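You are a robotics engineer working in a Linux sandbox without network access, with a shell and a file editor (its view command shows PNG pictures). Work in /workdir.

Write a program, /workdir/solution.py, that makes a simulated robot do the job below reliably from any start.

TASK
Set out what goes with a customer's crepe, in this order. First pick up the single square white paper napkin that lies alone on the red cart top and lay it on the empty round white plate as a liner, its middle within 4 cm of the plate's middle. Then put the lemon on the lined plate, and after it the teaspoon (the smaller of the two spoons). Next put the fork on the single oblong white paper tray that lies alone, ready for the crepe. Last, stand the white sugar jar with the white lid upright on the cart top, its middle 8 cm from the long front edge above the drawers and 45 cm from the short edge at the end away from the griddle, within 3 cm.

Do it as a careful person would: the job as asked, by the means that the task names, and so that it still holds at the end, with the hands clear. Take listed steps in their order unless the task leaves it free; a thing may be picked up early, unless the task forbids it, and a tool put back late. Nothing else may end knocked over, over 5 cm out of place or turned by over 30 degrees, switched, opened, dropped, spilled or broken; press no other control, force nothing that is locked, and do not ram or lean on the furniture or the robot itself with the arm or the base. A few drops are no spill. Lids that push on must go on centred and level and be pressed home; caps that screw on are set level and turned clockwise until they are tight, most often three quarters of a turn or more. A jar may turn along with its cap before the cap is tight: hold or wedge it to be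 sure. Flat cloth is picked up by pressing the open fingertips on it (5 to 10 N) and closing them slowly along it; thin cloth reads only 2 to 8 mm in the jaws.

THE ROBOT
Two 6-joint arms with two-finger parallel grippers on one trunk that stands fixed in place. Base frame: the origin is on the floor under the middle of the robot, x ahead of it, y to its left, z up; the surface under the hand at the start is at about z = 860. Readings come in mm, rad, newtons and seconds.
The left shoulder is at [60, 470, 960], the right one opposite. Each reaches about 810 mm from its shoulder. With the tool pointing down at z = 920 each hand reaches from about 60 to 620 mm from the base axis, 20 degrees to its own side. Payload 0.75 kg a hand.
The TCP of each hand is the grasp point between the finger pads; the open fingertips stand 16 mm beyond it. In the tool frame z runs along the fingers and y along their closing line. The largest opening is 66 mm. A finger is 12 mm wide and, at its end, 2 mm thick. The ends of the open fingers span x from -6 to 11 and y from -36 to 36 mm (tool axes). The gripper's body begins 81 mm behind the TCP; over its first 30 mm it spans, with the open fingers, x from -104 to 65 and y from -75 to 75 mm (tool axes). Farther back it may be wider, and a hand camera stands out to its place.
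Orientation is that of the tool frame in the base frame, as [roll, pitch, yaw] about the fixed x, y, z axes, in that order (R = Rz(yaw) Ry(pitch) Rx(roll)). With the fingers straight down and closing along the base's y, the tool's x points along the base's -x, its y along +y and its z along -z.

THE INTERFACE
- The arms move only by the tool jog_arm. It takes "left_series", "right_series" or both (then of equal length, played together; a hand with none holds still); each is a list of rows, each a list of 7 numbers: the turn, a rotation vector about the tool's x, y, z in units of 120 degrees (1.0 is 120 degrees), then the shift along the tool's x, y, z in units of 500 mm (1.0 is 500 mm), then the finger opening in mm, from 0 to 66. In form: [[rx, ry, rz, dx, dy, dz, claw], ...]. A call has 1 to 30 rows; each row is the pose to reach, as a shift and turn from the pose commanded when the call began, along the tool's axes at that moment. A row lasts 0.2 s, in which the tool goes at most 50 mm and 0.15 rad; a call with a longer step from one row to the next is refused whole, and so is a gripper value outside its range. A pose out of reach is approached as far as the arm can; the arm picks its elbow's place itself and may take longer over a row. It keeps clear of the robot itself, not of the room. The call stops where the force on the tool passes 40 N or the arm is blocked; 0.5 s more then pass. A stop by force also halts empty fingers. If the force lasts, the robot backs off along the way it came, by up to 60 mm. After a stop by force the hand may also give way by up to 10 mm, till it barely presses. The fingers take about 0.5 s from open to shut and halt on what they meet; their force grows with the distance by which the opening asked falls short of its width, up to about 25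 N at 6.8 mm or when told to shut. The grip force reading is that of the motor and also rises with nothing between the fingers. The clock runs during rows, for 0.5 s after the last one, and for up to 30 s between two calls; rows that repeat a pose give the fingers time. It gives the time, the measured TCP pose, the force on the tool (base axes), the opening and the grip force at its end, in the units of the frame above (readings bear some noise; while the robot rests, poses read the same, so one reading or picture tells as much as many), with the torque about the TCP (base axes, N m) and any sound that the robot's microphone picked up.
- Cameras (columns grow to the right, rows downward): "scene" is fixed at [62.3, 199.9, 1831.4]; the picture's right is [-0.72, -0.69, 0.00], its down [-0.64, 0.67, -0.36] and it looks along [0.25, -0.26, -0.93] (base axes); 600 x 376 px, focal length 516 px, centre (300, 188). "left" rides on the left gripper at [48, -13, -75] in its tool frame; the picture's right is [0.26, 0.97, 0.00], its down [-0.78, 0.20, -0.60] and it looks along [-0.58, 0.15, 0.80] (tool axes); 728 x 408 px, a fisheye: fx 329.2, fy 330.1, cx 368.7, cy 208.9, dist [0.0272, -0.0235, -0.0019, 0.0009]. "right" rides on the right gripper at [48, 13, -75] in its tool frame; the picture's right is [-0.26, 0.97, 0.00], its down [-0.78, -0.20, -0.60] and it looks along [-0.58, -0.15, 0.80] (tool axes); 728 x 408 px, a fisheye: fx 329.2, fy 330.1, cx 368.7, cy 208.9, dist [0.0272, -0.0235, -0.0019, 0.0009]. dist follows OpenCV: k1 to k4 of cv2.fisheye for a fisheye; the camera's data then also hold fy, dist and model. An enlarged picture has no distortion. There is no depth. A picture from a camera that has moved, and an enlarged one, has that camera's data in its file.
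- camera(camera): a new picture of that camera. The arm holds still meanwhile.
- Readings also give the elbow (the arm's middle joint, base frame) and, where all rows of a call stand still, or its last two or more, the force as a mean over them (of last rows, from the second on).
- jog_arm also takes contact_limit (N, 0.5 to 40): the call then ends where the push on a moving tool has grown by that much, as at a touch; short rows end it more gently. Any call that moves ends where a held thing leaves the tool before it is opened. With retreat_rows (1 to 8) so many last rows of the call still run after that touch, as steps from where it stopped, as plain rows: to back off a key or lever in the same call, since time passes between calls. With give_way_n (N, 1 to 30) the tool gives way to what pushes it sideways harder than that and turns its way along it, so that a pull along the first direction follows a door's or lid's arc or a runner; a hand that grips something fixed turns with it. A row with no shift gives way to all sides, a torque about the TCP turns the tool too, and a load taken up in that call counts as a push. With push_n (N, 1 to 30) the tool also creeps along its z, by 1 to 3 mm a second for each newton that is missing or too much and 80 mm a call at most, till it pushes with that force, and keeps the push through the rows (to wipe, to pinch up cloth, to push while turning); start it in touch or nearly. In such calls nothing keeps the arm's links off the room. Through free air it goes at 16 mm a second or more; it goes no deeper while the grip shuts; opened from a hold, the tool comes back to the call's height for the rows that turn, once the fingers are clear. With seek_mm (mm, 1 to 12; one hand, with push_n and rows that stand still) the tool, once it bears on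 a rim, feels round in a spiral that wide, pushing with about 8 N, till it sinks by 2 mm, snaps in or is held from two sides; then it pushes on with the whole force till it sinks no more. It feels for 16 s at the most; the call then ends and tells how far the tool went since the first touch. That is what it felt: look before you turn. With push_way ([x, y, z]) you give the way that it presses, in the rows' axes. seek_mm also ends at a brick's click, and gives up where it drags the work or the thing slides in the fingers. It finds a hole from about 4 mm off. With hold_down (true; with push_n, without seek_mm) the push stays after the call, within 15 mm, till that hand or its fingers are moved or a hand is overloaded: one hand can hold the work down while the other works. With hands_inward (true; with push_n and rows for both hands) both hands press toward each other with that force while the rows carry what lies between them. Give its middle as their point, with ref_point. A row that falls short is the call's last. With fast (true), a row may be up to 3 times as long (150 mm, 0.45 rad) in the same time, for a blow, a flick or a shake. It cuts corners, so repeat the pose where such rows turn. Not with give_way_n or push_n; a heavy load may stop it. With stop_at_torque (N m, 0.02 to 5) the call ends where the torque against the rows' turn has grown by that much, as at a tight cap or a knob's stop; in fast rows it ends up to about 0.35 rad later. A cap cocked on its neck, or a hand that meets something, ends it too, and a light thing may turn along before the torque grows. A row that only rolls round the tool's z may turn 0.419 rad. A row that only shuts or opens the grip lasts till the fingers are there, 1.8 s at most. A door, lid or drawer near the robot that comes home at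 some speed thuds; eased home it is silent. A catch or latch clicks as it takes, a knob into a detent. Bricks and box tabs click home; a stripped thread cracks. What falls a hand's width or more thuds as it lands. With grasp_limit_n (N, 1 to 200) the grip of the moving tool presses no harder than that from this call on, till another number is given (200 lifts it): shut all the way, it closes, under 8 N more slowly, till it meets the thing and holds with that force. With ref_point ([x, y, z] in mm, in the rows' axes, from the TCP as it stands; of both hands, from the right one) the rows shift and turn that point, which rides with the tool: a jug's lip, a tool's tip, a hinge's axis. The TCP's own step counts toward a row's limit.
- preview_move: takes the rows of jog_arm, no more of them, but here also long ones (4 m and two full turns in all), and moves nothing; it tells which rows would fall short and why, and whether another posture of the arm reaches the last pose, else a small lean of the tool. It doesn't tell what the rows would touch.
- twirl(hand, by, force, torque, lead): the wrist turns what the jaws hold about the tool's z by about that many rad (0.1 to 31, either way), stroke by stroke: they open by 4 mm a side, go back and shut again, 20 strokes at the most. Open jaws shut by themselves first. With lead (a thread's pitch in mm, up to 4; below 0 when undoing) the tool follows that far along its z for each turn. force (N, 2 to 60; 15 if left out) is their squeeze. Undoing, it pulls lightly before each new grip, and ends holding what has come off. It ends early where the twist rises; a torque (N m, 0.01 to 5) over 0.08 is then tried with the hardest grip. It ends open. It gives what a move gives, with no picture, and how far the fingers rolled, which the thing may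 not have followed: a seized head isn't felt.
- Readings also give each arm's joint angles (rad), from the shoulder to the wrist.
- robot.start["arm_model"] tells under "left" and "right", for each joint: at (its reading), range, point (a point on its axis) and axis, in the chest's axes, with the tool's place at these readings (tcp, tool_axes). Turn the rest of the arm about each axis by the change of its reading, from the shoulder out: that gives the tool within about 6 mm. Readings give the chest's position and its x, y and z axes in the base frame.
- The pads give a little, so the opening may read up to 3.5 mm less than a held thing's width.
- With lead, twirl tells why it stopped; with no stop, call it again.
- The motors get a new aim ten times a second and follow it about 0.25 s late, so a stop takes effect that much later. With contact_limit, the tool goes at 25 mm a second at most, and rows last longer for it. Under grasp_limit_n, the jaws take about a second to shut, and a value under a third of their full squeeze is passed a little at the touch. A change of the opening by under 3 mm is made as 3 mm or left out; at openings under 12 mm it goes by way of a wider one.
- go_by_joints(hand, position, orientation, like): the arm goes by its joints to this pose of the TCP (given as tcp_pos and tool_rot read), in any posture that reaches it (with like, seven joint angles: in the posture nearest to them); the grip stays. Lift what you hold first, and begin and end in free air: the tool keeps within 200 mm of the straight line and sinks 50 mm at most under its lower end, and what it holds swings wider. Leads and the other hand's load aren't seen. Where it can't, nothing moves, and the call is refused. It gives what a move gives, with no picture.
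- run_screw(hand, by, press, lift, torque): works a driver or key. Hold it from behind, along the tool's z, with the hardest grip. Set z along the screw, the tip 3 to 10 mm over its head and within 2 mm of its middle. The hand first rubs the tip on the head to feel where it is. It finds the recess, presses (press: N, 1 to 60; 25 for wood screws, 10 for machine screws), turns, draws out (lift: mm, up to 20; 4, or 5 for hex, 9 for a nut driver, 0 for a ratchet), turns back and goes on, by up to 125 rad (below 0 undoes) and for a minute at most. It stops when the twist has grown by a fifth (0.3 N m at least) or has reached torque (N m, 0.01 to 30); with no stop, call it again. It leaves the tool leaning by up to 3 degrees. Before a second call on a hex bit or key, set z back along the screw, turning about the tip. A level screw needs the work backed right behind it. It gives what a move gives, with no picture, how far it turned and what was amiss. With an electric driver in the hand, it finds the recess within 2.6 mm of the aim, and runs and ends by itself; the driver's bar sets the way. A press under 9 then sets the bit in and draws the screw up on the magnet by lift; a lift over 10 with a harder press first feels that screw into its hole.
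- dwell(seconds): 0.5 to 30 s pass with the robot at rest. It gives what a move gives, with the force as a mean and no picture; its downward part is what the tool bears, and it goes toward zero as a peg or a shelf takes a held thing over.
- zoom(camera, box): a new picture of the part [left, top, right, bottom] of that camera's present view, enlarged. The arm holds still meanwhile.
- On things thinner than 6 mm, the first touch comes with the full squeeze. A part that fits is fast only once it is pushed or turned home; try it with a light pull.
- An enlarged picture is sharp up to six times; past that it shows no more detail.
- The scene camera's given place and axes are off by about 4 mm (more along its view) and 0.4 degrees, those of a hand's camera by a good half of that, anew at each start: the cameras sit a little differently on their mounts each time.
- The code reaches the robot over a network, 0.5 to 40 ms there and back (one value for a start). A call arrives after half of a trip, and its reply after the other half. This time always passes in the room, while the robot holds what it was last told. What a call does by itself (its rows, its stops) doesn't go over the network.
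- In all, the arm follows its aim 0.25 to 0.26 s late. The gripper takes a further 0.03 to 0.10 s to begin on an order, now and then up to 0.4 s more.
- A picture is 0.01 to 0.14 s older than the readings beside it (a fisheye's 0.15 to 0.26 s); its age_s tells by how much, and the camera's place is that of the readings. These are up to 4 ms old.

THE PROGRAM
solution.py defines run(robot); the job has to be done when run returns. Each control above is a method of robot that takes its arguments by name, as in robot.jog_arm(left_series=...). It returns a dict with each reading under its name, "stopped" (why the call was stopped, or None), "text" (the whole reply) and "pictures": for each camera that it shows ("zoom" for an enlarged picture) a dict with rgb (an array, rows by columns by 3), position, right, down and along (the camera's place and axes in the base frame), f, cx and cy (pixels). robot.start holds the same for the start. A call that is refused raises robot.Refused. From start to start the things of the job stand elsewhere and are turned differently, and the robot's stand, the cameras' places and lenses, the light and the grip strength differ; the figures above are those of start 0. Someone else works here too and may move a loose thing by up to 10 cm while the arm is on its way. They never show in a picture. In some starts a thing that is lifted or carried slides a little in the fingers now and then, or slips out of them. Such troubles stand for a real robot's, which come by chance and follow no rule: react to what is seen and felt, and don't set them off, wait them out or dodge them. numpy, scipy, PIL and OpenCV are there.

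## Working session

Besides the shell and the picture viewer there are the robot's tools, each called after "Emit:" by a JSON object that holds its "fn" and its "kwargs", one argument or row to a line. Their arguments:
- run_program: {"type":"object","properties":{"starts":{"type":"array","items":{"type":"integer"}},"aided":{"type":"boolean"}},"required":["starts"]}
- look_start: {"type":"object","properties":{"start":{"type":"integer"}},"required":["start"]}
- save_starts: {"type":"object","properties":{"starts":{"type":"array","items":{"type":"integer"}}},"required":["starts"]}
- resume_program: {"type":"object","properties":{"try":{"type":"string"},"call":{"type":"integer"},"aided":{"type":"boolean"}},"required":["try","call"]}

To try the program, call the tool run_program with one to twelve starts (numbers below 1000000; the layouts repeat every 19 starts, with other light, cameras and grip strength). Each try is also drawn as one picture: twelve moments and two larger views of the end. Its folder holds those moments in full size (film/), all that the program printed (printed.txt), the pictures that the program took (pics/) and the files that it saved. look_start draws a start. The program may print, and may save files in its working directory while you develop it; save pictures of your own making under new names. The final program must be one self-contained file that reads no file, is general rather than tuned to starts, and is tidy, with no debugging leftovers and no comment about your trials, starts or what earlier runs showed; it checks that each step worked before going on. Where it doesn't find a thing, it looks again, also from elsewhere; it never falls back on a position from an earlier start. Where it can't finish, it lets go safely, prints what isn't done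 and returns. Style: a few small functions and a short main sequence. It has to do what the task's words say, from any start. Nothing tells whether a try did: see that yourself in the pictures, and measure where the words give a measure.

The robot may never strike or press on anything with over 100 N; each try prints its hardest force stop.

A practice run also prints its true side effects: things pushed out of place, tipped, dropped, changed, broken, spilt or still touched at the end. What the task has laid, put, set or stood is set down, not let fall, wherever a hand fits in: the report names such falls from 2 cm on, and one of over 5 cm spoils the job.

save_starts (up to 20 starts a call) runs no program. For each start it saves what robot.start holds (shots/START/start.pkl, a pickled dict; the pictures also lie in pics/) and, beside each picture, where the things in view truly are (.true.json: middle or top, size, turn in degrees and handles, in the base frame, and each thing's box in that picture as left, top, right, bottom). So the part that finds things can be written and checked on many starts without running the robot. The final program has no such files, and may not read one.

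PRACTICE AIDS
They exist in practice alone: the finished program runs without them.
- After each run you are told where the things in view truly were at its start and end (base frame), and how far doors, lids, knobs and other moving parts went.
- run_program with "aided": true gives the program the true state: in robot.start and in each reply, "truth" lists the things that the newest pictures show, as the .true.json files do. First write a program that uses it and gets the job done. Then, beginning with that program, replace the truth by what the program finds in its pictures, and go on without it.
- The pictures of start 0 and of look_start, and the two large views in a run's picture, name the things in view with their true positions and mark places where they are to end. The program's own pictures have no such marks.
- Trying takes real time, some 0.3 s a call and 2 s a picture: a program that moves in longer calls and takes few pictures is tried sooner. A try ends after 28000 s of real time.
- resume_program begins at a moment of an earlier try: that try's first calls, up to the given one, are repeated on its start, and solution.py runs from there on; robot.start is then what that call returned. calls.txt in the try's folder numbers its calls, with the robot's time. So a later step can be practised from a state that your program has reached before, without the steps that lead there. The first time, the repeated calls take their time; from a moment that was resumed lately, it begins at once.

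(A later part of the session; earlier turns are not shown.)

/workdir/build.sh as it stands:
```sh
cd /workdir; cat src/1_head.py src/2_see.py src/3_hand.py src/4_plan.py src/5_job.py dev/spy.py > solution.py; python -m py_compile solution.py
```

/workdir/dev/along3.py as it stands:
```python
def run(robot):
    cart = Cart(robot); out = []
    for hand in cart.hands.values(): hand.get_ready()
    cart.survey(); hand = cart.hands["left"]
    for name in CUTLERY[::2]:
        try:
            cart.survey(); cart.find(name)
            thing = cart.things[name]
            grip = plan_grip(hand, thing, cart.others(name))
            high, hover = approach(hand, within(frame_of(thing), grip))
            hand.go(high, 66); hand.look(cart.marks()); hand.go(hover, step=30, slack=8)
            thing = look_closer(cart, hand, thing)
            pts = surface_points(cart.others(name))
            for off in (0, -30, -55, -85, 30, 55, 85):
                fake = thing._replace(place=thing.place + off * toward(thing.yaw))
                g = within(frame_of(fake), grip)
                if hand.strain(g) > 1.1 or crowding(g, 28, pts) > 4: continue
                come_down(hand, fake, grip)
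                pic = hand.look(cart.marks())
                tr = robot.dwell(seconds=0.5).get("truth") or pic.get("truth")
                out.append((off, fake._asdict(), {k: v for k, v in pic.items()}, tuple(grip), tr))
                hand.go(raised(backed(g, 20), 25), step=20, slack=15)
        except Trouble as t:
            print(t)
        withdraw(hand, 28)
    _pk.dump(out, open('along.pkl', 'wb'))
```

Emit:
{"fn": "run_program", "kwargs": {
  "starts": [2005,2001,2002,2003,2004,2006,2007,2008],
  "aided": true
}}

```text
start 2005: the program crashed; ended at 30 s after 10 calls; force stops 0; side effects: none; picture: runs/038_start2005/film.png
truly, at the start (base frame, mm): paper napkin middle [290.0, 230.0, 860.0], its own corners [[227.0, 288.0, 860.0], [232.0, 167.0, 860.0], [353.0, 172.0, 860.0], [348.0, 293.0, 860.0]], 100% lying open; side plate middle [480.0, 210.0, 870.0], turned -90.0 degrees; lemon middle [443.0, -58.0, 888.0], turned 165.0 degrees; teaspoon middle [608.0, -5.0, 867.0], turned -30.0 degrees; fork middle [370.0, 0.0, 871.0], turned -90.0 degrees; paper tray middle [270.0, 0.0, 864.0], turned 0.0 degrees; sugar jar middle [450.0, -150.0, 928.0], turned -90.0 degrees; cart front strip top [320.0, 490.0, 860.0], turned -90.0 degrees; white sugar lid middle [450.0, -150.0, 994.0], turned -90.0 degrees; crepe griddle plug middle [510.0, 493.0, 978.0], turned 180.0 degrees; steel ladle tray middle [715.0, 247.0, 868.0], turned -89.0 degrees
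truly, at the end (base frame, mm): paper napkin middle [290.0, 230.0, 860.0], its own corners [[227.0, 288.0, 860.0], [232.0, 167.0, 860.0], [353.0, 172.0, 860.0], [348.0, 293.0, 860.0]], 100% lying open; side plate middle [480.0, 210.0, 870.0], turned -90.0 degrees; lemon middle [443.0, -58.0, 888.0], turned 165.0 degrees; teaspoon middle [608.0, -5.0, 867.0], turned -30.0 degrees; fork middle [370.0, 0.0, 871.0], turned -90.0 degrees; paper tray middle [270.0, 0.0, 864.0], turned 0.0 degrees; sugar jar middle [450.0, -150.0, 928.0], turned -90.0 degrees; cart front strip top [320.0, 490.0, 860.0], turned -90.0 degrees; white sugar lid middle [450.0, -150.0, 994.0], turned -90.0 degrees
Traceback (most recent call last):
  File "solution.py", line 1029, in run
    cart.survey(); cart.find(name)
                   ~~~~~~~~~^^^^^^
  File "solution.py", line 798, in find
    self.tell_apart(name)
    ~~~~~~~~~~~~~~~^^^^^^
  File "solution.py", line 761, in tell_apart
    self.take_in(pic, [thing for thing in sort_out(rivals) if thing.name == name and self.trusts(thing)])
                                                                                     ~~~~~~~~~~~^^^^^^^
  File "solution.py", line 767, in trusts
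    new = refine(self.first[0], thing).score < 0.4 * thing.score
                 ~~~~~~~~~~^^^
TypeError: 'NoneType' object is not subscriptable

start 2001: the program crashed; ended at 32 s after 10 calls; force stops 0; side effects: none; picture: runs/038_start2001/film.png
truly, at the start (base frame, mm): paper napkin middle [290.0, 330.0, 860.0], its own corners [[228.0, 388.0, 860.0], [232.0, 267.0, 860.0], [353.0, 272.0, 860.0], [348.0, 393.0, 860.0]], 100% lying open; side plate middle [480.0, 310.0, 870.0], turned -90.0 degrees; lemon middle [438.0, 139.0, 888.0], turned 66.0 degrees; teaspoon middle [575.0, 92.0, 867.0], turned 13.0 degrees; fork middle [370.0, 100.0, 871.0], turned -90.0 degrees; paper tray middle [270.0, 100.0, 864.0], turned 0.0 degrees; sugar jar middle [450.0, -50.0, 928.0], turned -90.0 degrees; cart front strip top [320.0, 590.0, 860.0], turned -90.0 degrees; white sugar lid middle [450.0, -50.0, 994.0], turned -90.0 degrees; crepe griddle plug middle [510.0, 593.0, 978.0], turned 180.0 degrees; crepe griddle cord middle [511.0, 743.0, 875.0]; crepe middle [620.0, -200.0, 866.0], its own corners [[534.0, -114.0, 866.0], [533.0, -287.0, 866.0], [707.0, -287.0, 866.0], [695.0, -99.0, 866.0]], 100% lying open; crepe platter middle [620.0, -200.0, 869.0], turned -90.0 degrees; oil dish middle [680.0, 590.0, 875.0], turned -90.0 degrees; steel ladle tray middle [715.0, 347.0, 868.0], turned -89.0 degrees
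truly, at the end (base frame, mm): paper napkin middle [290.0, 330.0, 860.0], its own corners [[228.0, 388.0, 860.0], [232.0, 267.0, 860.0], [353.0, 272.0, 860.0], [348.0, 393.0, 860.0]], 100% lying open; side plate middle [480.0, 310.0, 870.0], turned -90.0 degrees; lemon middle [438.0, 139.0, 888.0], turned 66.0 degrees; teaspoon middle [575.0, 92.0, 867.0], turned 13.0 degrees; fork middle [370.0, 100.0, 871.0], turned -90.0 degrees; paper tray middle [270.0, 100.0, 864.0], turned 0.0 degrees; sugar jar middle [450.0, -50.0, 928.0], turned -90.0 degrees; cart front strip top [320.0, 590.0, 860.0], turned -90.0 degrees
Traceback (most recent call last):
  File "solution.py", line 1029, in run
    cart.survey(); cart.find(name)
                   ~~~~~~~~~^^^^^^
  File "solution.py", line 798, in find
    self.tell_apart(name)
    ~~~~~~~~~~~~~~~^^^^^^
  File "solution.py", line 761, in tell_apart
    self.take_in(pic, [thing for thing in sort_out(rivals) if thing.name == name and self.trusts(thing)])
                                                                                     ~~~~~~~~~~~^^^^^^^
  File "solution.py", line 767, in trusts
    new = refine(self.first[0], thing).score < 0.4 * thing.score
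                 ~~~~~~~~~~^^^
TypeError: 'NoneType' object is not subscriptable

start 2002: the program crashed; ended at 32 s after 10 calls; force stops 0; side effects: none; picture: runs/038_start2002/film.png
truly, at the start (base frame, mm): paper napkin middle [290.0, 280.0, 860.0], its own corners [[227.0, 338.0, 860.0], [232.0, 217.0, 860.0], [353.0, 222.0, 860.0], [348.0, 343.0, 860.0]], 100% lying open; side plate middle [480.0, 260.0, 870.0], turned -90.0 degrees; lemon middle [450.0, 50.0, 888.0], turned -90.0 degrees; teaspoon middle [552.0, 34.0, 867.0], turned -83.0 degrees; fork middle [370.0, 50.0, 871.0], turned -90.0 degrees; paper tray middle [270.0, 50.0, 864.0], turned 0.0 degrees; sugar jar middle [450.0, -100.0, 928.0], turned -90.0 degrees; cart front strip top [320.0, 540.0, 860.0], turned -90.0 degrees; white sugar lid middle [450.0, -100.0, 994.0], turned -90.0 degrees; crepe griddle plug middle [510.0, 543.0, 978.0], turned -180.0 degrees; steel ladle tray middle [715.0, 297.0, 868.0], turned -89.0 degrees; oil dish middle [680.0, 540.0, 875.0], turned -90.0 degrees; crepe middle [620.0, -250.0, 866.0], its own corners [[534.0, -164.0, 866.0], [533.0, -337.0, 866.0], [707.0, -337.0, 866.0], [695.0, -149.0, 866.0]], 100% lying open; crepe platter middle [620.0, -250.0, 869.0], turned -90.0 degrees; crepe griddle cord middle [511.0, 694.0, 875.0]
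truly, at the end (base frame, mm): paper napkin middle [290.0, 280.0, 860.0], its own corners [[227.0, 338.0, 860.0], [232.0, 217.0, 860.0], [353.0, 222.0, 860.0], [348.0, 343.0, 860.0]], 100% lying open; side plate middle [480.0, 260.0, 870.0], turned -90.0 degrees; lemon middle [450.0, 50.0, 888.0], turned -90.0 degrees; teaspoon middle [552.0, 34.0, 867.0], turned -83.0 degrees; fork middle [370.0, 50.0, 871.0], turned -90.0 degrees; paper tray middle [270.0, 50.0, 864.0], turned 0.0 degrees; sugar jar middle [450.0, -100.0, 928.0], turned -90.0 degrees; cart front strip top [320.0, 540.0, 860.0], turned -90.0 degrees; white sugar lid middle [450.0, -100.0, 994.0], turned -90.0 degrees
Traceback (most recent call last):
  File "solution.py", line 1029, in run
    cart.survey(); cart.find(name)
                   ~~~~~~~~~^^^^^^
  File "solution.py", line 798, in find
    self.tell_apart(name)
    ~~~~~~~~~~~~~~~^^^^^^
  File "solution.py", line 761, in tell_apart
    self.take_in(pic, [thing for thing in sort_out(rivals) if thing.name == name and self.trusts(thing)])
                                                                                     ~~~~~~~~~~~^^^^^^^
  File "solution.py", line 767, in trusts
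    new = refine(self.first[0], thing).score < 0.4 * thing.score
                 ~~~~~~~~~~^^^
TypeError: 'NoneType' object is not subscriptable

start 2003: the program crashed; ended at 31 s after 10 calls; force stops 0; side effects: none; picture: runs/038_start2003/film.png
truly, at the start (base frame, mm): paper napkin middle [290.0, 330.0, 860.0], its own corners [[228.0, 388.0, 860.0], [232.0, 267.0, 860.0], [353.0, 272.0, 860.0], [348.0, 393.0, 860.0]], 100% lying open; side plate middle [480.0, 310.0, 870.0], turned -90.0 degrees; lemon middle [437.0, 50.0, 888.0], turned 2.0 degrees; teaspoon middle [670.0, 107.0, 867.0], turned -177.0 degrees; fork middle [370.0, 100.0, 871.0], turned -90.0 degrees; paper tray middle [270.0, 100.0, 864.0], turned 0.0 degrees; sugar jar middle [450.0, -50.0, 928.0], turned -90.0 degrees; cart front strip top [320.0, 590.0, 860.0], turned -90.0 degrees; white sugar lid middle [450.0, -50.0, 994.0], turned -90.0 degrees; crepe griddle plug middle [510.0, 593.0, 978.0], turned 180.0 degrees; crepe middle [620.0, -200.0, 866.0], its own corners [[534.0, -114.0, 866.0], [533.0, -287.0, 866.0], [707.0, -287.0, 866.0], [695.0, -99.0, 866.0]], 100% lying open; crepe platter middle [620.0, -200.0, 869.0], turned -90.0 degrees
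truly, at the end (base frame, mm): paper napkin middle [290.0, 330.0, 860.0], its own corners [[228.0, 388.0, 860.0], [232.0, 267.0, 860.0], [353.0, 272.0, 860.0], [348.0, 393.0, 860.0]], 100% lying open; side plate middle [480.0, 310.0, 870.0], turned -90.0 degrees; lemon middle [437.0, 50.0, 888.0], turned 2.0 degrees; teaspoon middle [670.0, 107.0, 867.0], turned -177.0 degrees; fork middle [370.0, 100.0, 871.0], turned -90.0 degrees; paper tray middle [270.0, 100.0, 864.0], turned 0.0 degrees; sugar jar middle [450.0, -50.0, 928.0], turned -90.0 degrees; cart front strip top [320.0, 590.0, 860.0], turned -90.0 degrees
Traceback (most recent call last):
  File "solution.py", line 1029, in run
    cart.survey(); cart.find(name)
                   ~~~~~~~~~^^^^^^
  File "solution.py", line 798, in find
    self.tell_apart(name)
    ~~~~~~~~~~~~~~~^^^^^^
  File "solution.py", line 761, in tell_apart
    self.take_in(pic, [thing for thing in sort_out(rivals) if thing.name == name and self.trusts(thing)])
                                                                                     ~~~~~~~~~~~^^^^^^^
  File "solution.py", line 767, in trusts
    new = refine(self.first[0], thing).score < 0.4 * thing.score
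                 ~~~~~~~~~~^^^
TypeError: 'NoneType' object is not subscriptable

start 2004: the program crashed; ended at 30 s after 10 calls; force stops 0; side effects: none; picture: runs/038_start2004/film.png
truly, at the start (base frame, mm): paper napkin middle [290.0, 280.0, 860.0], its own corners [[227.0, 338.0, 860.0], [232.0, 217.0, 860.0], [353.0, 222.0, 860.0], [348.0, 343.0, 860.0]], 100% lying open; side plate middle [480.0, 260.0, 870.0], turned -90.0 degrees; lemon middle [444.0, 10.0, 888.0], turned 102.0 degrees; teaspoon middle [607.0, 32.0, 867.0], turned 9.0 degrees; fork middle [370.0, 50.0, 871.0], turned -90.0 degrees; paper tray middle [270.0, 50.0, 864.0], turned 0.0 degrees; sugar jar middle [450.0, -100.0, 928.0], turned -90.0 degrees; cart front strip top [320.0, 540.0, 860.0], turned -90.0 degrees; white sugar lid middle [450.0, -100.0, 994.0], turned -90.0 degrees; crepe griddle plug middle [510.0, 543.0, 978.0], turned -180.0 degrees; steel ladle tray middle [715.0, 297.0, 868.0], turned -89.0 degrees; oil dish middle [680.0, 540.0, 875.0], turned -90.0 degrees; crepe griddle cord middle [511.0, 694.0, 875.0]; crepe middle [620.0, -250.0, 866.0], its own corners [[534.0, -164.0, 866.0], [533.0, -337.0, 866.0], [707.0, -337.0, 866.0], [695.0, -149.0, 866.0]], 100% lying open; crepe platter middle [620.0, -250.0, 869.0], turned -90.0 degrees
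truly, at the end (base frame, mm): paper napkin middle [290.0, 280.0, 860.0], its own corners [[227.0, 338.0, 860.0], [232.0, 217.0, 860.0], [353.0, 222.0, 860.0], [348.0, 343.0, 860.0]], 100% lying open; side plate middle [480.0, 260.0, 870.0], turned -90.0 degrees; lemon middle [444.0, 10.0, 888.0], turned 102.0 degrees; teaspoon middle [607.0, 32.0, 867.0], turned 9.0 degrees; fork middle [370.0, 50.0, 871.0], turned -90.0 degrees; paper tray middle [270.0, 50.0, 864.0], turned 0.0 degrees; sugar jar middle [450.0, -100.0, 928.0], turned -90.0 degrees; cart front strip top [320.0, 540.0, 860.0], turned -90.0 degrees; white sugar lid middle [450.0, -100.0, 994.0], turned -90.0 degrees
Traceback (most recent call last):
  File "solution.py", line 1029, in run
    cart.survey(); cart.find(name)
                   ~~~~~~~~~^^^^^^
  File "solution.py", line 798, in find
    self.tell_apart(name)
    ~~~~~~~~~~~~~~~^^^^^^
  File "solution.py", line 761, in tell_apart
    self.take_in(pic, [thing for thing in sort_out(rivals) if thing.name == name and self.trusts(thing)])
                                                                                     ~~~~~~~~~~~^^^^^^^
  File "solution.py", line 767, in trusts
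    new = refine(self.first[0], thing).score < 0.4 * thing.score
                 ~~~~~~~~~~^^^
TypeError: 'NoneType' object is not subscriptable

start 2006: the program crashed; ended at 30 s after 10 calls; force stops 0; side effects: none; picture: runs/038_start2006/film.png
truly, at the start (base frame, mm): paper napkin middle [290.0, 280.0, 860.0], its own corners [[227.0, 338.0, 860.0], [232.0, 217.0, 860.0], [353.0, 222.0, 860.0], [348.0, 343.0, 860.0]], 100% lying open; side plate middle [480.0, 260.0, 870.0], turned -90.0 degrees; lemon middle [441.0, 38.0, 888.0], turned -115.0 degrees; teaspoon middle [553.0, 77.0, 867.0], turned 117.0 degrees; fork middle [370.0, 50.0, 871.0], turned -90.0 degrees; paper tray middle [270.0, 50.0, 864.0], turned 0.0 degrees; sugar jar middle [450.0, -100.0, 928.0], turned -90.0 degrees; cart front strip top [320.0, 540.0, 860.0], turned -90.0 degrees; white sugar lid middle [450.0, -100.0, 994.0], turned -90.0 degrees; crepe griddle plug middle [510.0, 543.0, 978.0], turned -180.0 degrees; crepe middle [620.0, -250.0, 866.0], its own corners [[534.0, -164.0, 866.0], [533.0, -337.0, 866.0], [707.0, -337.0, 866.0], [695.0, -149.0, 866.0]], 100% lying open; crepe platter middle [620.0, -250.0, 869.0], turned -90.0 degrees; steel ladle tray middle [715.0, 297.0, 868.0], turned -89.0 degrees
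truly, at the end (base frame, mm): paper napkin middle [290.0, 280.0, 860.0], its own corners [[227.0, 338.0, 860.0], [232.0, 217.0, 860.0], [353.0, 222.0, 860.0], [348.0, 343.0, 860.0]], 100% lying open; side plate middle [480.0, 260.0, 870.0], turned -90.0 degrees; lemon middle [441.0, 38.0, 888.0], turned -115.0 degrees; teaspoon middle [553.0, 77.0, 867.0], turned 117.0 degrees; fork middle [370.0, 50.0, 871.0], turned -90.0 degrees; paper tray middle [270.0, 50.0, 864.0], turned 0.0 degrees; sugar jar middle [450.0, -100.0, 928.0], turned -90.0 degrees; cart front strip top [320.0, 540.0, 860.0], turned -90.0 degrees; white sugar lid middle [450.0, -100.0, 994.0], turned -90.0 degrees
Traceback (most recent call last):
  File "solution.py", line 1029, in run
    cart.survey(); cart.find(name)
                   ~~~~~~~~~^^^^^^
  File "solution.py", line 798, in find
    self.tell_apart(name)
    ~~~~~~~~~~~~~~~^^^^^^
  File "solution.py", line 761, in tell_apart
    self.take_in(pic, [thing for thing in sort_out(rivals) if thing.name == name and self.trusts(thing)])
                                                                                     ~~~~~~~~~~~^^^^^^^
  File "solution.py", line 767, in trusts
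    new = refine(self.first[0], thing).score < 0.4 * thing.score
                 ~~~~~~~~~~^^^
TypeError: 'NoneType' object is not subscriptable

start 2007: the program crashed; ended at 31 s after 10 calls; force stops 0; side effects: none; picture: runs/038_start2007/film.png
truly, at the start (base frame, mm): paper napkin middle [290.0, 280.0, 860.0], its own corners [[227.0, 338.0, 860.0], [232.0, 217.0, 860.0], [353.0, 222.0, 860.0], [348.0, 343.0, 860.0]], 100% lying open; side plate middle [480.0, 260.0, 870.0], turned -90.0 degrees; lemon middle [439.0, 86.0, 888.0], turned 4.0 degrees; teaspoon middle [560.0, 88.0, 867.0], turned -37.0 degrees; fork middle [370.0, 50.0, 871.0], turned -90.0 degrees; paper tray middle [270.0, 50.0, 864.0], turned 0.0 degrees; sugar jar middle [450.0, -100.0, 928.0], turned -90.0 degrees; cart front strip top [320.0, 540.0, 860.0], turned -90.0 degrees; white sugar lid middle [450.0, -100.0, 994.0], turned -90.0 degrees; crepe griddle plug middle [510.0, 543.0, 978.0], turned 180.0 degrees; steel ladle tray middle [715.0, 297.0, 868.0], turned -89.0 degrees; oil dish middle [680.0, 540.0, 875.0], turned -90.0 degrees; crepe griddle cord middle [511.0, 693.0, 875.0]; crepe middle [620.0, -250.0, 866.0], its own corners [[534.0, -164.0, 866.0], [533.0, -337.0, 866.0], [707.0, -337.0, 866.0], [695.0, -149.0, 866.0]], 100% lying open; crepe platter middle [620.0, -250.0, 869.0], turned -90.0 degrees
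truly, at the end (base frame, mm): paper napkin middle [290.0, 280.0, 860.0], its own corners [[227.0, 338.0, 860.0], [232.0, 217.0, 860.0], [353.0, 222.0, 860.0], [348.0, 343.0, 860.0]], 100% lying open; side plate middle [480.0, 260.0, 870.0], turned -90.0 degrees; lemon middle [439.0, 86.0, 888.0], turned 4.0 degrees; teaspoon middle [560.0, 88.0, 867.0], turned -37.0 degrees; fork middle [370.0, 50.0, 871.0], turned -90.0 degrees; paper tray middle [270.0, 50.0, 864.0], turned 0.0 degrees; sugar jar middle [450.0, -100.0, 928.0], turned -90.0 degrees; cart front strip top [320.0, 540.0, 860.0], turned -90.0 degrees
Traceback (most recent call last):
  File "solution.py", line 1029, in run
    cart.survey(); cart.find(name)
                   ~~~~~~~~~^^^^^^
  File "solution.py", line 798, in find
    self.tell_apart(name)
    ~~~~~~~~~~~~~~~^^^^^^
  File "solution.py", line 761, in tell_apart
    self.take_in(pic, [thing for thing in sort_out(rivals) if thing.name == name and self.trusts(thing)])
                                                                                     ~~~~~~~~~~~^^^^^^^
  File "solution.py", line 767, in trusts
    new = refine(self.first[0], thing).score < 0.4 * thing.score
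                 ~~~~~~~~~~^^^
TypeError: 'NoneType' object is not subscriptable

start 2008: the program crashed; ended at 31 s after 10 calls; force stops 0; side effects: none; picture: runs/038_start2008/film.png
truly, at the start (base frame, mm): paper napkin middle [290.0, 280.0, 860.0], its own corners [[227.0, 338.0, 860.0], [232.0, 217.0, 860.0], [353.0, 222.0, 860.0], [348.0, 343.0, 860.0]], 100% lying open; side plate middle [480.0, 260.0, 870.0], turned -90.0 degrees; lemon middle [434.0, 4.0, 888.0], turned 79.0 degrees; teaspoon middle [565.0, 77.0, 867.0], turned 112.0 degrees; fork middle [370.0, 50.0, 871.0], turned -90.0 degrees; paper tray middle [270.0, 50.0, 864.0], turned 0.0 degrees; sugar jar middle [450.0, -100.0, 928.0], turned -90.0 degrees; cart front strip top [320.0, 540.0, 860.0], turned -90.0 degrees; white sugar lid middle [450.0, -100.0, 994.0], turned -90.0 degrees; crepe griddle plug middle [510.0, 543.0, 978.0], turned 180.0 degrees; steel ladle tray middle [715.0, 297.0, 868.0], turned -89.0 degrees; oil dish middle [680.0, 540.0, 875.0], turned -90.0 degrees; crepe middle [620.0, -250.0, 866.0], its own corners [[534.0, -164.0, 866.0], [533.0, -337.0, 866.0], [707.0, -337.0, 866.0], [695.0, -149.0, 866.0]], 100% lying open; crepe platter middle [620.0, -250.0, 869.0], turned -90.0 degrees; crepe griddle cord middle [511.0, 693.0, 875.0]
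truly, at the end (base frame, mm): paper napkin middle [290.0, 280.0, 860.0], its own corners [[227.0, 338.0, 860.0], [232.0, 217.0, 860.0], [353.0, 222.0, 860.0], [348.0, 343.0, 860.0]], 100% lying open; side plate middle [480.0, 260.0, 870.0], turned -90.0 degrees; lemon middle [434.0, 4.0, 888.0], turned 79.0 degrees; teaspoon middle [565.0, 77.0, 867.0], turned 112.0 degrees; fork middle [370.0, 50.0, 871.0], turned -90.0 degrees; paper tray middle [270.0, 50.0, 864.0], turned 0.0 degrees; sugar jar middle [450.0, -100.0, 928.0], turned -90.0 degrees; cart front strip top [320.0, 540.0, 860.0], turned -90.0 degrees
Traceback (most recent call last):
  File "solution.py", line 1029, in run
    cart.survey(); cart.find(name)
                   ~~~~~~~~~^^^^^^
  File "solution.py", line 798, in find
    self.tell_apart(name)
    ~~~~~~~~~~~~~~~^^^^^^
  File "solution.py", line 761, in tell_apart
    self.take_in(pic, [thing for thing in sort_out(rivals) if thing.name == name and self.trusts(thing)])
                                                                                     ~~~~~~~~~~~^^^^^^^
  File "solution.py", line 767, in trusts
    new = refine(self.first[0], thing).score < 0.4 * thing.score
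                 ~~~~~~~~~~^^^
TypeError: 'NoneType' object is not subscriptable
```

```bash
cd /workdir && sed -i 's/    cart.survey(); hand = cart.hands\["left"\]/    cart.survey(); cart.find("napkin"); hand = cart.hands["left"]/' dev/along3.py && sed -i 's/                pic = hand.look(cart.marks())/                pic = hand.look(cart.marks()); tr = _LOG[-1][2].get("truth")/; /tr = robot.dwell/d' dev/along3.py && sh build.sh && cat dev/along3.py >> solution.py && tail -28 solution.py
```

```text
    try: _run(_Spy(robot))
    finally: _pk.dump((robot.start,_LOG),open('log.pkl','wb'))

def run(robot):
    cart = Cart(robot); out = []
    for hand in cart.hands.values(): hand.get_ready()
    cart.survey(); cart.find("napkin"); hand = cart.hands["left"]
    for name in CUTLERY[::2]:
        try:
            cart.survey(); cart.find(name)
            thing = cart.things[name]
            grip = plan_grip(hand, thing, cart.others(name))
            high, hover = approach(hand, within(frame_of(thing), grip))
            hand.go(high, 66); hand.look(cart.marks()); hand.go(hover, step=30, slack=8)
            thing = look_closer(cart, hand, thing)
            pts = surface_points(cart.others(name))
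            for off in (0, -30, -55, -85, 30, 55, 85):
                fake = thing._replace(place=thing.place + off * toward(thing.yaw))
                g = within(frame_of(fake), grip)
                if hand.strain(g) > 1.1 or crowding(g, 28, pts) > 4: continue
                come_down(hand, fake, grip)
                pic = hand.look(cart.marks()); tr = _LOG[-1][2].get("truth")
                out.append((off, fake._asdict(), {k: v for k, v in pic.items()}, tuple(grip), tr))
                hand.go(raised(backed(g, 20), 25), step=20, slack=15)
        except Trouble as t:
            print(t)
        withdraw(hand, 28)
    _pk.dump(out, open('along.pkl', 'wb'))
```

Emit:
{"fn": "run_program", "kwargs": {
  "starts": [2005,2001],
  "aided": true
}}

```text
start 2005: the program crashed; ended at 39 s after 18 calls; force stops 0; side effects: none; picture: runs/039_start2005/film.png
truly, at the start (base frame, mm): paper napkin middle [290.0, 230.0, 860.0], its own corners [[227.0, 288.0, 860.0], [232.0, 167.0, 860.0], [353.0, 172.0, 860.0], [348.0, 293.0, 860.0]], 100% lying open; side plate middle [480.0, 210.0, 870.0], turned -90.0 degrees; lemon middle [443.0, -58.0, 888.0], turned 165.0 degrees; teaspoon middle [608.0, -5.0, 867.0], turned -30.0 degrees; fork middle [370.0, 0.0, 871.0], turned -90.0 degrees; paper tray middle [270.0, 0.0, 864.0], turned 0.0 degrees; sugar jar middle [450.0, -150.0, 928.0], turned -90.0 degrees; cart front strip top [320.0, 490.0, 860.0], turned -90.0 degrees; white sugar lid middle [450.0, -150.0, 994.0], turned -90.0 degrees; crepe griddle plug middle [510.0, 493.0, 978.0], turned 180.0 degrees; steel ladle tray middle [715.0, 247.0, 868.0], turned -89.0 degrees
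truly, at the end (base frame, mm): paper napkin middle [290.0, 230.0, 860.0], its own corners [[227.0, 288.0, 860.0], [232.0, 167.0, 860.0], [353.0, 172.0, 860.0], [348.0, 293.0, 860.0]], 100% lying open; side plate middle [480.0, 210.0, 870.0], turned -90.0 degrees; lemon middle [443.0, -58.0, 888.0], turned 165.0 degrees; teaspoon middle [608.0, -5.0, 867.0], turned -30.0 degrees; fork middle [370.0, 0.0, 871.0], turned -90.0 degrees; paper tray middle [270.0, 0.0, 864.0], turned 0.0 degrees; sugar jar middle [450.0, -150.0, 928.0], turned -90.0 degrees; cart front strip top [320.0, 490.0, 860.0], turned -90.0 degrees; spoon middle [690.0, -90.0, 869.0], turned 2.0 degrees; white sugar lid middle [450.0, -150.0, 994.0], turned -90.0 degrees; ramekin middle [840.0, 50.0, 883.0], turned -90.0 degrees; steel ladle tray middle [715.0, 247.0, 868.0], turned -89.0 degrees; cart locker drawer middle [451.0, -228.0, 737.0], slid to 0.0 (shut 0.0, open 475.0); crepe middle [620.0, -300.0, 866.0], its own corners [[534.0, -214.0, 866.0], [533.0, -387.0, 866.0], [707.0, -387.0, 866.0], [695.0, -199.0, 866.0]], 100% lying open; crepe platter middle [620.0, -300.0, 869.0], turned -90.0 degrees; cinnamon jar middle [955.0, 20.0, 910.0], turned -85.0 degrees
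truly, parts that move: cart locker drawer slides from 0 (shut) to 475 (open) mm: 0 at the start, 0 to 0 on the way, 0 at the end
Traceback (most recent call last):
  File "solution.py", line 1041, in run
    pic = hand.look(cart.marks()); tr = _LOG[-1][2].get("truth")
                                        ~~~~^^^^
IndexError: list index out of range

start 2001: the program crashed; ended at 40 s after 17 calls; force stops 0; side effects: none; picture: runs/039_start2001/film.png
truly, at the start (base frame, mm): paper napkin middle [290.0, 330.0, 860.0], its own corners [[228.0, 388.0, 860.0], [232.0, 267.0, 860.0], [353.0, 272.0, 860.0], [348.0, 393.0, 860.0]], 100% lying open; side plate middle [480.0, 310.0, 870.0], turned -90.0 degrees; lemon middle [438.0, 139.0, 888.0], turned 66.0 degrees; teaspoon middle [575.0, 92.0, 867.0], turned 13.0 degrees; fork middle [370.0, 100.0, 871.0], turned -90.0 degrees; paper tray middle [270.0, 100.0, 864.0], turned 0.0 degrees; sugar jar middle [450.0, -50.0, 928.0], turned -90.0 degrees; cart front strip top [320.0, 590.0, 860.0], turned -90.0 degrees; white sugar lid middle [450.0, -50.0, 994.0], turned -90.0 degrees; crepe griddle plug middle [510.0, 593.0, 978.0], turned 180.0 degrees; crepe griddle cord middle [511.0, 743.0, 875.0]; crepe middle [620.0, -200.0, 866.0], its own corners [[534.0, -114.0, 866.0], [533.0, -287.0, 866.0], [707.0, -287.0, 866.0], [695.0, -99.0, 866.0]], 100% lying open; crepe platter middle [620.0, -200.0, 869.0], turned -90.0 degrees; oil dish middle [680.0, 590.0, 875.0], turned -90.0 degrees; steel ladle tray middle [715.0, 347.0, 868.0], turned -89.0 degrees
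truly, at the end (base frame, mm): paper napkin middle [290.0, 330.0, 860.0], its own corners [[228.0, 388.0, 860.0], [232.0, 267.0, 860.0], [353.0, 272.0, 860.0], [348.0, 393.0, 860.0]], 100% lying open; side plate middle [480.0, 310.0, 870.0], turned -90.0 degrees; lemon middle [438.0, 139.0, 888.0], turned 66.0 degrees; teaspoon middle [625.0, 81.0, 867.0], turned 11.0 degrees; fork middle [370.0, 100.0, 871.0], turned -90.0 degrees; paper tray middle [270.0, 100.0, 864.0], turned 0.0 degrees; sugar jar middle [450.0, -50.0, 928.0], turned -90.0 degrees; cart front strip top [320.0, 590.0, 860.0], turned -90.0 degrees; spoon middle [690.0, 10.0, 869.0], turned 2.0 degrees; white sugar lid middle [450.0, -50.0, 994.0], turned -90.0 degrees; ramekin middle [840.0, 150.0, 883.0], turned -90.0 degrees; cart locker drawer middle [451.0, -128.0, 737.0], slid to 0.0 (shut 0.0, open 475.0); crepe middle [620.0, -200.0, 866.0], its own corners [[534.0, -114.0, 866.0], [533.0, -287.0, 866.0], [707.0, -287.0, 866.0], [695.0, -99.0, 866.0]], 100% lying open; crepe platter middle [620.0, -200.0, 869.0], turned -90.0 degrees; steel ladle tray middle [715.0, 347.0, 868.0], turned -89.0 degrees; ramekin middle [830.0, 270.0, 883.0], turned -90.0 degrees
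truly, parts that move: cart locker drawer slides from 0 (shut) to 475 (open) mm: 0 at the start, 0 to 0 on the way, 0 at the end
Traceback (most recent call last):
  File "solution.py", line 1041, in run
    pic = hand.look(cart.marks()); tr = _LOG[-1][2].get("truth")
                                        ~~~~^^^^
IndexError: list index out of range
```

```bash
cd /workdir && sed -i 's/^    cart = Cart(robot); out = \[\]/    cart = Cart(_Spy(robot)); out = []/' dev/along3.py && sh build.sh && cat dev/along3.py >> solution.py && grep -n "_Spy(robot)" solution.py
```

```text
1020:    try: _run(_Spy(robot))
1024:    cart = Cart(_Spy(robot)); out = []
```

Emit:
{"fn": "run_program", "kwargs": {
  "starts": [2005],
  "aided": true
}}

```text
start 2005: the program ran to its end; ended at 125 s after 90 calls; force stops 1, the hardest at 40 N; side effects: none; picture: runs/040_start2005/film.png
truly, at the start (base frame, mm): paper napkin middle [290.0, 230.0, 860.0], its own corners [[227.0, 288.0, 860.0], [232.0, 167.0, 860.0], [353.0, 172.0, 860.0], [348.0, 293.0, 860.0]], 100% lying open; side plate middle [480.0, 210.0, 870.0], turned -90.0 degrees; lemon middle [443.0, -58.0, 888.0], turned 165.0 degrees; teaspoon middle [608.0, -5.0, 867.0], turned -30.0 degrees; fork middle [370.0, 0.0, 871.0], turned -90.0 degrees; paper tray middle [270.0, 0.0, 864.0], turned 0.0 degrees; sugar jar middle [450.0, -150.0, 928.0], turned -90.0 degrees; cart front strip top [320.0, 490.0, 860.0], turned -90.0 degrees; white sugar lid middle [450.0, -150.0, 994.0], turned -90.0 degrees; crepe griddle plug middle [510.0, 493.0, 978.0], turned 180.0 degrees; steel ladle tray middle [715.0, 247.0, 868.0], turned -89.0 degrees
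truly, at the end (base frame, mm): paper napkin middle [290.0, 230.0, 860.0], its own corners [[227.0, 288.0, 860.0], [232.0, 167.0, 860.0], [353.0, 172.0, 860.0], [348.0, 293.0, 860.0]], 100% lying open; side plate middle [480.0, 210.0, 870.0], turned -90.0 degrees; lemon middle [443.0, -58.0, 888.0], turned 165.0 degrees; teaspoon middle [608.0, -5.0, 867.0], turned -30.0 degrees; fork middle [370.0, 0.0, 871.0], turned -90.0 degrees; paper tray middle [270.0, 0.0, 864.0], turned 0.0 degrees; sugar jar middle [450.0, -150.0, 928.0], turned -90.0 degrees; cart front strip top [320.0, 490.0, 860.0], turned -90.0 degrees; white sugar lid middle [450.0, -150.0, 994.0], turned -90.0 degrees
```

Emit:
{"fn": "run_program", "kwargs": {
  "starts": [2001,2002,2003,2004,2006,2007,2008],
  "aided": true
}}

```text
start 2001: the program ran to its end; ended at 137 s after 96 calls; force stops 0; side effects: none; picture: runs/041_start2001/film.png
truly, at the start (base frame, mm): paper napkin middle [290.0, 330.0, 860.0], its own corners [[228.0, 388.0, 860.0], [232.0, 267.0, 860.0], [353.0, 272.0, 860.0], [348.0, 393.0, 860.0]], 100% lying open; side plate middle [480.0, 310.0, 870.0], turned -90.0 degrees; lemon middle [438.0, 139.0, 888.0], turned 66.0 degrees; teaspoon middle [575.0, 92.0, 867.0], turned 13.0 degrees; fork middle [370.0, 100.0, 871.0], turned -90.0 degrees; paper tray middle [270.0, 100.0, 864.0], turned 0.0 degrees; sugar jar middle [450.0, -50.0, 928.0], turned -90.0 degrees; cart front strip top [320.0, 590.0, 860.0], turned -90.0 degrees; white sugar lid middle [450.0, -50.0, 994.0], turned -90.0 degrees; crepe griddle plug middle [510.0, 593.0, 978.0], turned 180.0 degrees; crepe griddle cord middle [511.0, 743.0, 875.0]; crepe middle [620.0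, -200.0, 866.0], its own corners [[534.0, -114.0, 866.0], [533.0, -287.0, 866.0], [707.0, -287.0, 866.0], [695.0, -99.0, 866.0]], 100% lying open; crepe platter middle [620.0, -200.0, 869.0], turned -90.0 degrees; oil dish middle [680.0, 590.0, 875.0], turned -90.0 degrees; steel ladle tray middle [715.0, 347.0, 868.0], turned -89.0 degrees
truly, at the end (base frame, mm): paper napkin middle [290.0, 330.0, 860.0], its own corners [[228.0, 388.0, 860.0], [232.0, 267.0, 860.0], [353.0, 272.0, 860.0], [348.0, 393.0, 860.0]], 100% lying open; side plate middle [480.0, 310.0, 870.0], turned -90.0 degrees; lemon middle [438.0, 139.0, 888.0], turned 66.0 degrees; teaspoon middle [575.0, 92.0, 867.0], turned 13.0 degrees; fork middle [370.0, 100.0, 871.0], turned -90.0 degrees; paper tray middle [270.0, 100.0, 864.0], turned 0.0 degrees; sugar jar middle [450.0, -50.0, 928.0], turned -90.0 degrees; cart front strip top [320.0, 590.0, 860.0], turned -90.0 degrees

start 2002: the program ran to its end; ended at 138 s after 101 calls; force stops 0; side effects: none; picture: runs/041_start2002/film.png
truly, at the start (base frame, mm): paper napkin middle [290.0, 280.0, 860.0], its own corners [[227.0, 338.0, 860.0], [232.0, 217.0, 860.0], [353.0, 222.0, 860.0], [348.0, 343.0, 860.0]], 100% lying open; side plate middle [480.0, 260.0, 870.0], turned -90.0 degrees; lemon middle [450.0, 50.0, 888.0], turned -90.0 degrees; teaspoon middle [552.0, 34.0, 867.0], turned -83.0 degrees; fork middle [370.0, 50.0, 871.0], turned -90.0 degrees; paper tray middle [270.0, 50.0, 864.0], turned 0.0 degrees; sugar jar middle [450.0, -100.0, 928.0], turned -90.0 degrees; cart front strip top [320.0, 540.0, 860.0], turned -90.0 degrees; white sugar lid middle [450.0, -100.0, 994.0], turned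 -90.0 degrees; crepe griddle plug middle [510.0, 543.0, 978.0], turned -180.0 degrees; steel ladle tray middle [715.0, 297.0, 868.0], turned -89.0 degrees; oil dish middle [680.0, 540.0, 875.0], turned -90.0 degrees; crepe middle [620.0, -250.0, 866.0], its own corners [[534.0, -164.0, 866.0], [533.0, -337.0, 866.0], [707.0, -337.0, 866.0], [695.0, -149.0, 866.0]], 100% lying open; crepe platter middle [620.0, -250.0, 869.0], turned -90.0 degrees; crepe griddle cord middle [511.0, 694.0, 875.0]
truly, at the end (base frame, mm): paper napkin middle [290.0, 280.0, 860.0], its own corners [[227.0, 338.0, 860.0], [232.0, 217.0, 860.0], [353.0, 222.0, 860.0], [348.0, 343.0, 860.0]], 100% lying open; side plate middle [480.0, 260.0, 870.0], turned -90.0 degrees; lemon middle [450.0, 50.0, 888.0], turned -90.0 degrees; teaspoon middle [552.0, 34.0, 867.0], turned -83.0 degrees; fork middle [370.0, 50.0, 871.0], turned -90.0 degrees; paper tray middle [270.0, 50.0, 864.0], turned 0.0 degrees; sugar jar middle [450.0, -100.0, 928.0], turned -90.0 degrees; cart front strip top [320.0, 540.0, 860.0], turned -90.0 degrees; white sugar lid middle [450.0, -100.0, 994.0], turned -90.0 degrees

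start 2003: the program ran to its end; ended at 140 s after 98 calls; force stops 0; side effects: none; picture: runs/041_start2003/film.png
truly, at the start (base frame, mm): paper napkin middle [290.0, 330.0, 860.0], its own corners [[228.0, 388.0, 860.0], [232.0, 267.0, 860.0], [353.0, 272.0, 860.0], [348.0, 393.0, 860.0]], 100% lying open; side plate middle [480.0, 310.0, 870.0], turned -90.0 degrees; lemon middle [437.0, 50.0, 888.0], turned 2.0 degrees; teaspoon middle [670.0, 107.0, 867.0], turned -177.0 degrees; fork middle [370.0, 100.0, 871.0], turned -90.0 degrees; paper tray middle [270.0, 100.0, 864.0], turned 0.0 degrees; sugar jar middle [450.0, -50.0, 928.0], turned -90.0 degrees; cart front strip top [320.0, 590.0, 860.0], turned -90.0 degrees; white sugar lid middle [450.0, -50.0, 994.0], turned -90.0 degrees; crepe griddle plug middle [510.0, 593.0, 978.0], turned 180.0 degrees; crepe middle [620.0, -200.0, 866.0], its own corners [[534.0, -114.0, 866.0], [533.0, -287.0, 866.0], [707.0, -287.0, 866.0], [695.0, -99.0, 866.0]], 100% lying open; crepe platter middle [620.0, -200.0, 869.0], turned -90.0 degrees
truly, at the end (base frame, mm): paper napkin middle [290.0, 330.0, 860.0], its own corners [[228.0, 388.0, 860.0], [232.0, 267.0, 860.0], [353.0, 272.0, 860.0], [348.0, 393.0, 860.0]], 100% lying open; side plate middle [480.0, 310.0, 870.0], turned -90.0 degrees; lemon middle [437.0, 50.0, 888.0], turned 2.0 degrees; teaspoon middle [662.0, 115.0, 867.0], turned 176.0 degrees; fork middle [359.0, 35.0, 871.0], turned -91.0 degrees; paper tray middle [270.0, 100.0, 864.0], turned 0.0 degrees; sugar jar middle [450.0, -50.0, 928.0], turned -90.0 degrees; cart front strip top [320.0, 590.0, 860.0], turned -90.0 degrees

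start 2004: the program ran to its end; ended at 123 s after 84 calls; force stops 0; side effects: none; picture: runs/041_start2004/film.png
truly, at the start (base frame, mm): paper napkin middle [290.0, 280.0, 860.0], its own corners [[227.0, 338.0, 860.0], [232.0, 217.0, 860.0], [353.0, 222.0, 860.0], [348.0, 343.0, 860.0]], 100% lying open; side plate middle [480.0, 260.0, 870.0], turned -90.0 degrees; lemon middle [444.0, 10.0, 888.0], turned 102.0 degrees; teaspoon middle [607.0, 32.0, 867.0], turned 9.0 degrees; fork middle [370.0, 50.0, 871.0], turned -90.0 degrees; paper tray middle [270.0, 50.0, 864.0], turned 0.0 degrees; sugar jar middle [450.0, -100.0, 928.0], turned -90.0 degrees; cart front strip top [320.0, 540.0, 860.0], turned -90.0 degrees; white sugar lid middle [450.0, -100.0, 994.0], turned -90.0 degrees; crepe griddle plug middle [510.0, 543.0, 978.0], turned -180.0 degrees; steel ladle tray middle [715.0, 297.0, 868.0], turned -89.0 degrees; oil dish middle [680.0, 540.0, 875.0], turned -90.0 degrees; crepe griddle cord middle [511.0, 694.0, 875.0]; crepe middle [620.0, -250.0, 866.0], its own corners [[534.0, -164.0, 866.0], [533.0, -337.0, 866.0], [707.0, -337.0, 866.0], [695.0, -149.0, 866.0]], 100% lying open; crepe platter middle [620.0, -250.0, 869.0], turned -90.0 degrees
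truly, at the end (base frame, mm): paper napkin middle [290.0, 280.0, 860.0], its own corners [[227.0, 338.0, 860.0], [232.0, 217.0, 860.0], [353.0, 222.0, 860.0], [348.0, 343.0, 860.0]], 100% lying open; side plate middle [480.0, 260.0, 870.0], turned -90.0 degrees; lemon middle [444.0, 10.0, 888.0], turned 102.0 degrees; teaspoon middle [607.0, 32.0, 867.0], turned 9.0 degrees; fork middle [370.0, 50.0, 871.0], turned -90.0 degrees; paper tray middle [270.0, 50.0, 864.0], turned 0.0 degrees; sugar jar middle [450.0, -100.0, 928.0], turned -90.0 degrees; cart front strip top [320.0, 540.0, 860.0], turned -90.0 degrees; white sugar lid middle [450.0, -100.0, 994.0], turned -90.0 degrees

start 2006: the program ran to its end; ended at 125 s after 88 calls; force stops 1, the hardest at 40 N; side effects: none; picture: runs/041_start2006/film.png
truly, at the start (base frame, mm): paper napkin middle [290.0, 280.0, 860.0], its own corners [[227.0, 338.0, 860.0], [232.0, 217.0, 860.0], [353.0, 222.0, 860.0], [348.0, 343.0, 860.0]], 100% lying open; side plate middle [480.0, 260.0, 870.0], turned -90.0 degrees; lemon middle [441.0, 38.0, 888.0], turned -115.0 degrees; teaspoon middle [553.0, 77.0, 867.0], turned 117.0 degrees; fork middle [370.0, 50.0, 871.0], turned -90.0 degrees; paper tray middle [270.0, 50.0, 864.0], turned 0.0 degrees; sugar jar middle [450.0, -100.0, 928.0], turned -90.0 degrees; cart front strip top [320.0, 540.0, 860.0], turned -90.0 degrees; white sugar lid middle [450.0, -100.0, 994.0], turned -90.0 degrees; crepe griddle plug middle [510.0, 543.0, 978.0], turned -180.0 degrees; crepe middle [620.0, -250.0, 866.0], its own corners [[534.0, -164.0, 866.0], [533.0, -337.0, 866.0], [707.0, -337.0, 866.0], [695.0, -149.0, 866.0]], 100% lying open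; crepe platter middle [620.0, -250.0, 869.0], turned -90.0 degrees; steel ladle tray middle [715.0, 297.0, 868.0], turned -89.0 degrees
truly, at the end (base frame, mm): paper napkin middle [290.0, 280.0, 860.0], its own corners [[227.0, 338.0, 860.0], [232.0, 217.0, 860.0], [353.0, 222.0, 860.0], [348.0, 343.0, 860.0]], 100% lying open; side plate middle [480.0, 260.0, 870.0], turned -90.0 degrees; lemon middle [441.0, 38.0, 888.0], turned -115.0 degrees; teaspoon middle [553.0, 77.0, 867.0], turned 117.0 degrees; fork middle [368.0, 53.0, 871.0], turned -93.0 degrees; paper tray middle [270.0, 50.0, 864.0], turned 0.0 degrees; sugar jar middle [450.0, -100.0, 928.0], turned -90.0 degrees; cart front strip top [320.0, 540.0, 860.0], turned -90.0 degrees; white sugar lid middle [450.0, -100.0, 994.0], turned -90.0 degrees
the left hand was stopped: stopped in row 3 (left hand): the force on the tool passed its limit at 40 N (the readings are from after the stop); the commanded pose is now the measured one

start 2007: the program ran to its end; ended at 139 s after 102 calls; force stops 0; side effects: none; picture: runs/041_start2007/film.png
truly, at the start (base frame, mm): paper napkin middle [290.0, 280.0, 860.0], its own corners [[227.0, 338.0, 860.0], [232.0, 217.0, 860.0], [353.0, 222.0, 860.0], [348.0, 343.0, 860.0]], 100% lying open; side plate middle [480.0, 260.0, 870.0], turned -90.0 degrees; lemon middle [439.0, 86.0, 888.0], turned 4.0 degrees; teaspoon middle [560.0, 88.0, 867.0], turned -37.0 degrees; fork middle [370.0, 50.0, 871.0], turned -90.0 degrees; paper tray middle [270.0, 50.0, 864.0], turned 0.0 degrees; sugar jar middle [450.0, -100.0, 928.0], turned -90.0 degrees; cart front strip top [320.0, 540.0, 860.0], turned -90.0 degrees; white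 sugar lid middle [450.0, -100.0, 994.0], turned -90.0 degrees; crepe griddle plug middle [510.0, 543.0, 978.0], turned 180.0 degrees; steel ladle tray middle [715.0, 297.0, 868.0], turned -89.0 degrees; oil dish middle [680.0, 540.0, 875.0], turned -90.0 degrees; crepe griddle cord middle [511.0, 693.0, 875.0]; crepe middle [620.0, -250.0, 866.0], its own corners [[534.0, -164.0, 866.0], [533.0, -337.0, 866.0], [707.0, -337.0, 866.0], [695.0, -149.0, 866.0]], 100% lying open; crepe platter middle [620.0, -250.0, 869.0], turned -90.0 degrees
truly, at the end (base frame, mm): paper napkin middle [290.0, 280.0, 860.0], its own corners [[227.0, 338.0, 860.0], [232.0, 217.0, 860.0], [353.0, 222.0, 860.0], [348.0, 343.0, 860.0]], 100% lying open; side plate middle [480.0, 266.0, 870.0], turned -93.0 degrees; lemon middle [439.0, 86.0, 888.0], turned 4.0 degrees; teaspoon middle [561.0, 89.0, 867.0], turned -36.0 degrees; fork middle [345.0, -3.0, 871.0], turned -90.0 degrees; paper tray middle [270.0, 50.0, 864.0], turned 0.0 degrees; sugar jar middle [450.0, -100.0, 928.0], turned -90.0 degrees; cart front strip top [320.0, 540.0, 860.0], turned -90.0 degrees

start 2008: the program ran to its end; ended at 144 s after 106 calls; force stops 0; side effects: none; picture: runs/041_start2008/film.png
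truly, at the start (base frame, mm): paper napkin middle [290.0, 280.0, 860.0], its own corners [[227.0, 338.0, 860.0], [232.0, 217.0, 860.0], [353.0, 222.0, 860.0], [348.0, 343.0, 860.0]], 100% lying open; side plate middle [480.0, 260.0, 870.0], turned -90.0 degrees; lemon middle [434.0, 4.0, 888.0], turned 79.0 degrees; teaspoon middle [565.0, 77.0, 867.0], turned 112.0 degrees; fork middle [370.0, 50.0, 871.0], turned -90.0 degrees; paper tray middle [270.0, 50.0, 864.0], turned 0.0 degrees; sugar jar middle [450.0, -100.0, 928.0], turned -90.0 degrees; cart front strip top [320.0, 540.0, 860.0], turned -90.0 degrees; white sugar lid middle [450.0, -100.0, 994.0], turned -90.0 degrees; crepe griddle plug middle [510.0, 543.0, 978.0], turned 180.0 degrees; steel ladle tray middle [715.0, 297.0, 868.0], turned -89.0 degrees; oil dish middle [680.0, 540.0, 875.0], turned -90.0 degrees; crepe middle [620.0, -250.0, 866.0], its own corners [[534.0, -164.0, 866.0], [533.0, -337.0, 866.0], [707.0, -337.0, 866.0], [695.0, -149.0, 866.0]], 100% lying open; crepe platter middle [620.0, -250.0, 869.0], turned -90.0 degrees; crepe griddle cord middle [511.0, 693.0, 875.0]
truly, at the end (base frame, mm): paper napkin middle [290.0, 280.0, 860.0], its own corners [[227.0, 338.0, 860.0], [232.0, 217.0, 860.0], [353.0, 222.0, 860.0], [348.0, 343.0, 860.0]], 100% lying open; side plate middle [479.0, 263.0, 870.0], turned -91.0 degrees; lemon middle [434.0, 4.0, 888.0], turned 79.0 degrees; teaspoon middle [559.0, 79.0, 867.0], turned 116.0 degrees; fork middle [370.0, 50.0, 871.0], turned -90.0 degrees; paper tray middle [270.0, 50.0, 864.0], turned 0.0 degrees; sugar jar middle [450.0, -100.0, 928.0], turned -90.0 degrees; cart front strip top [320.0, 540.0, 860.0], turned -90.0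 degrees
```

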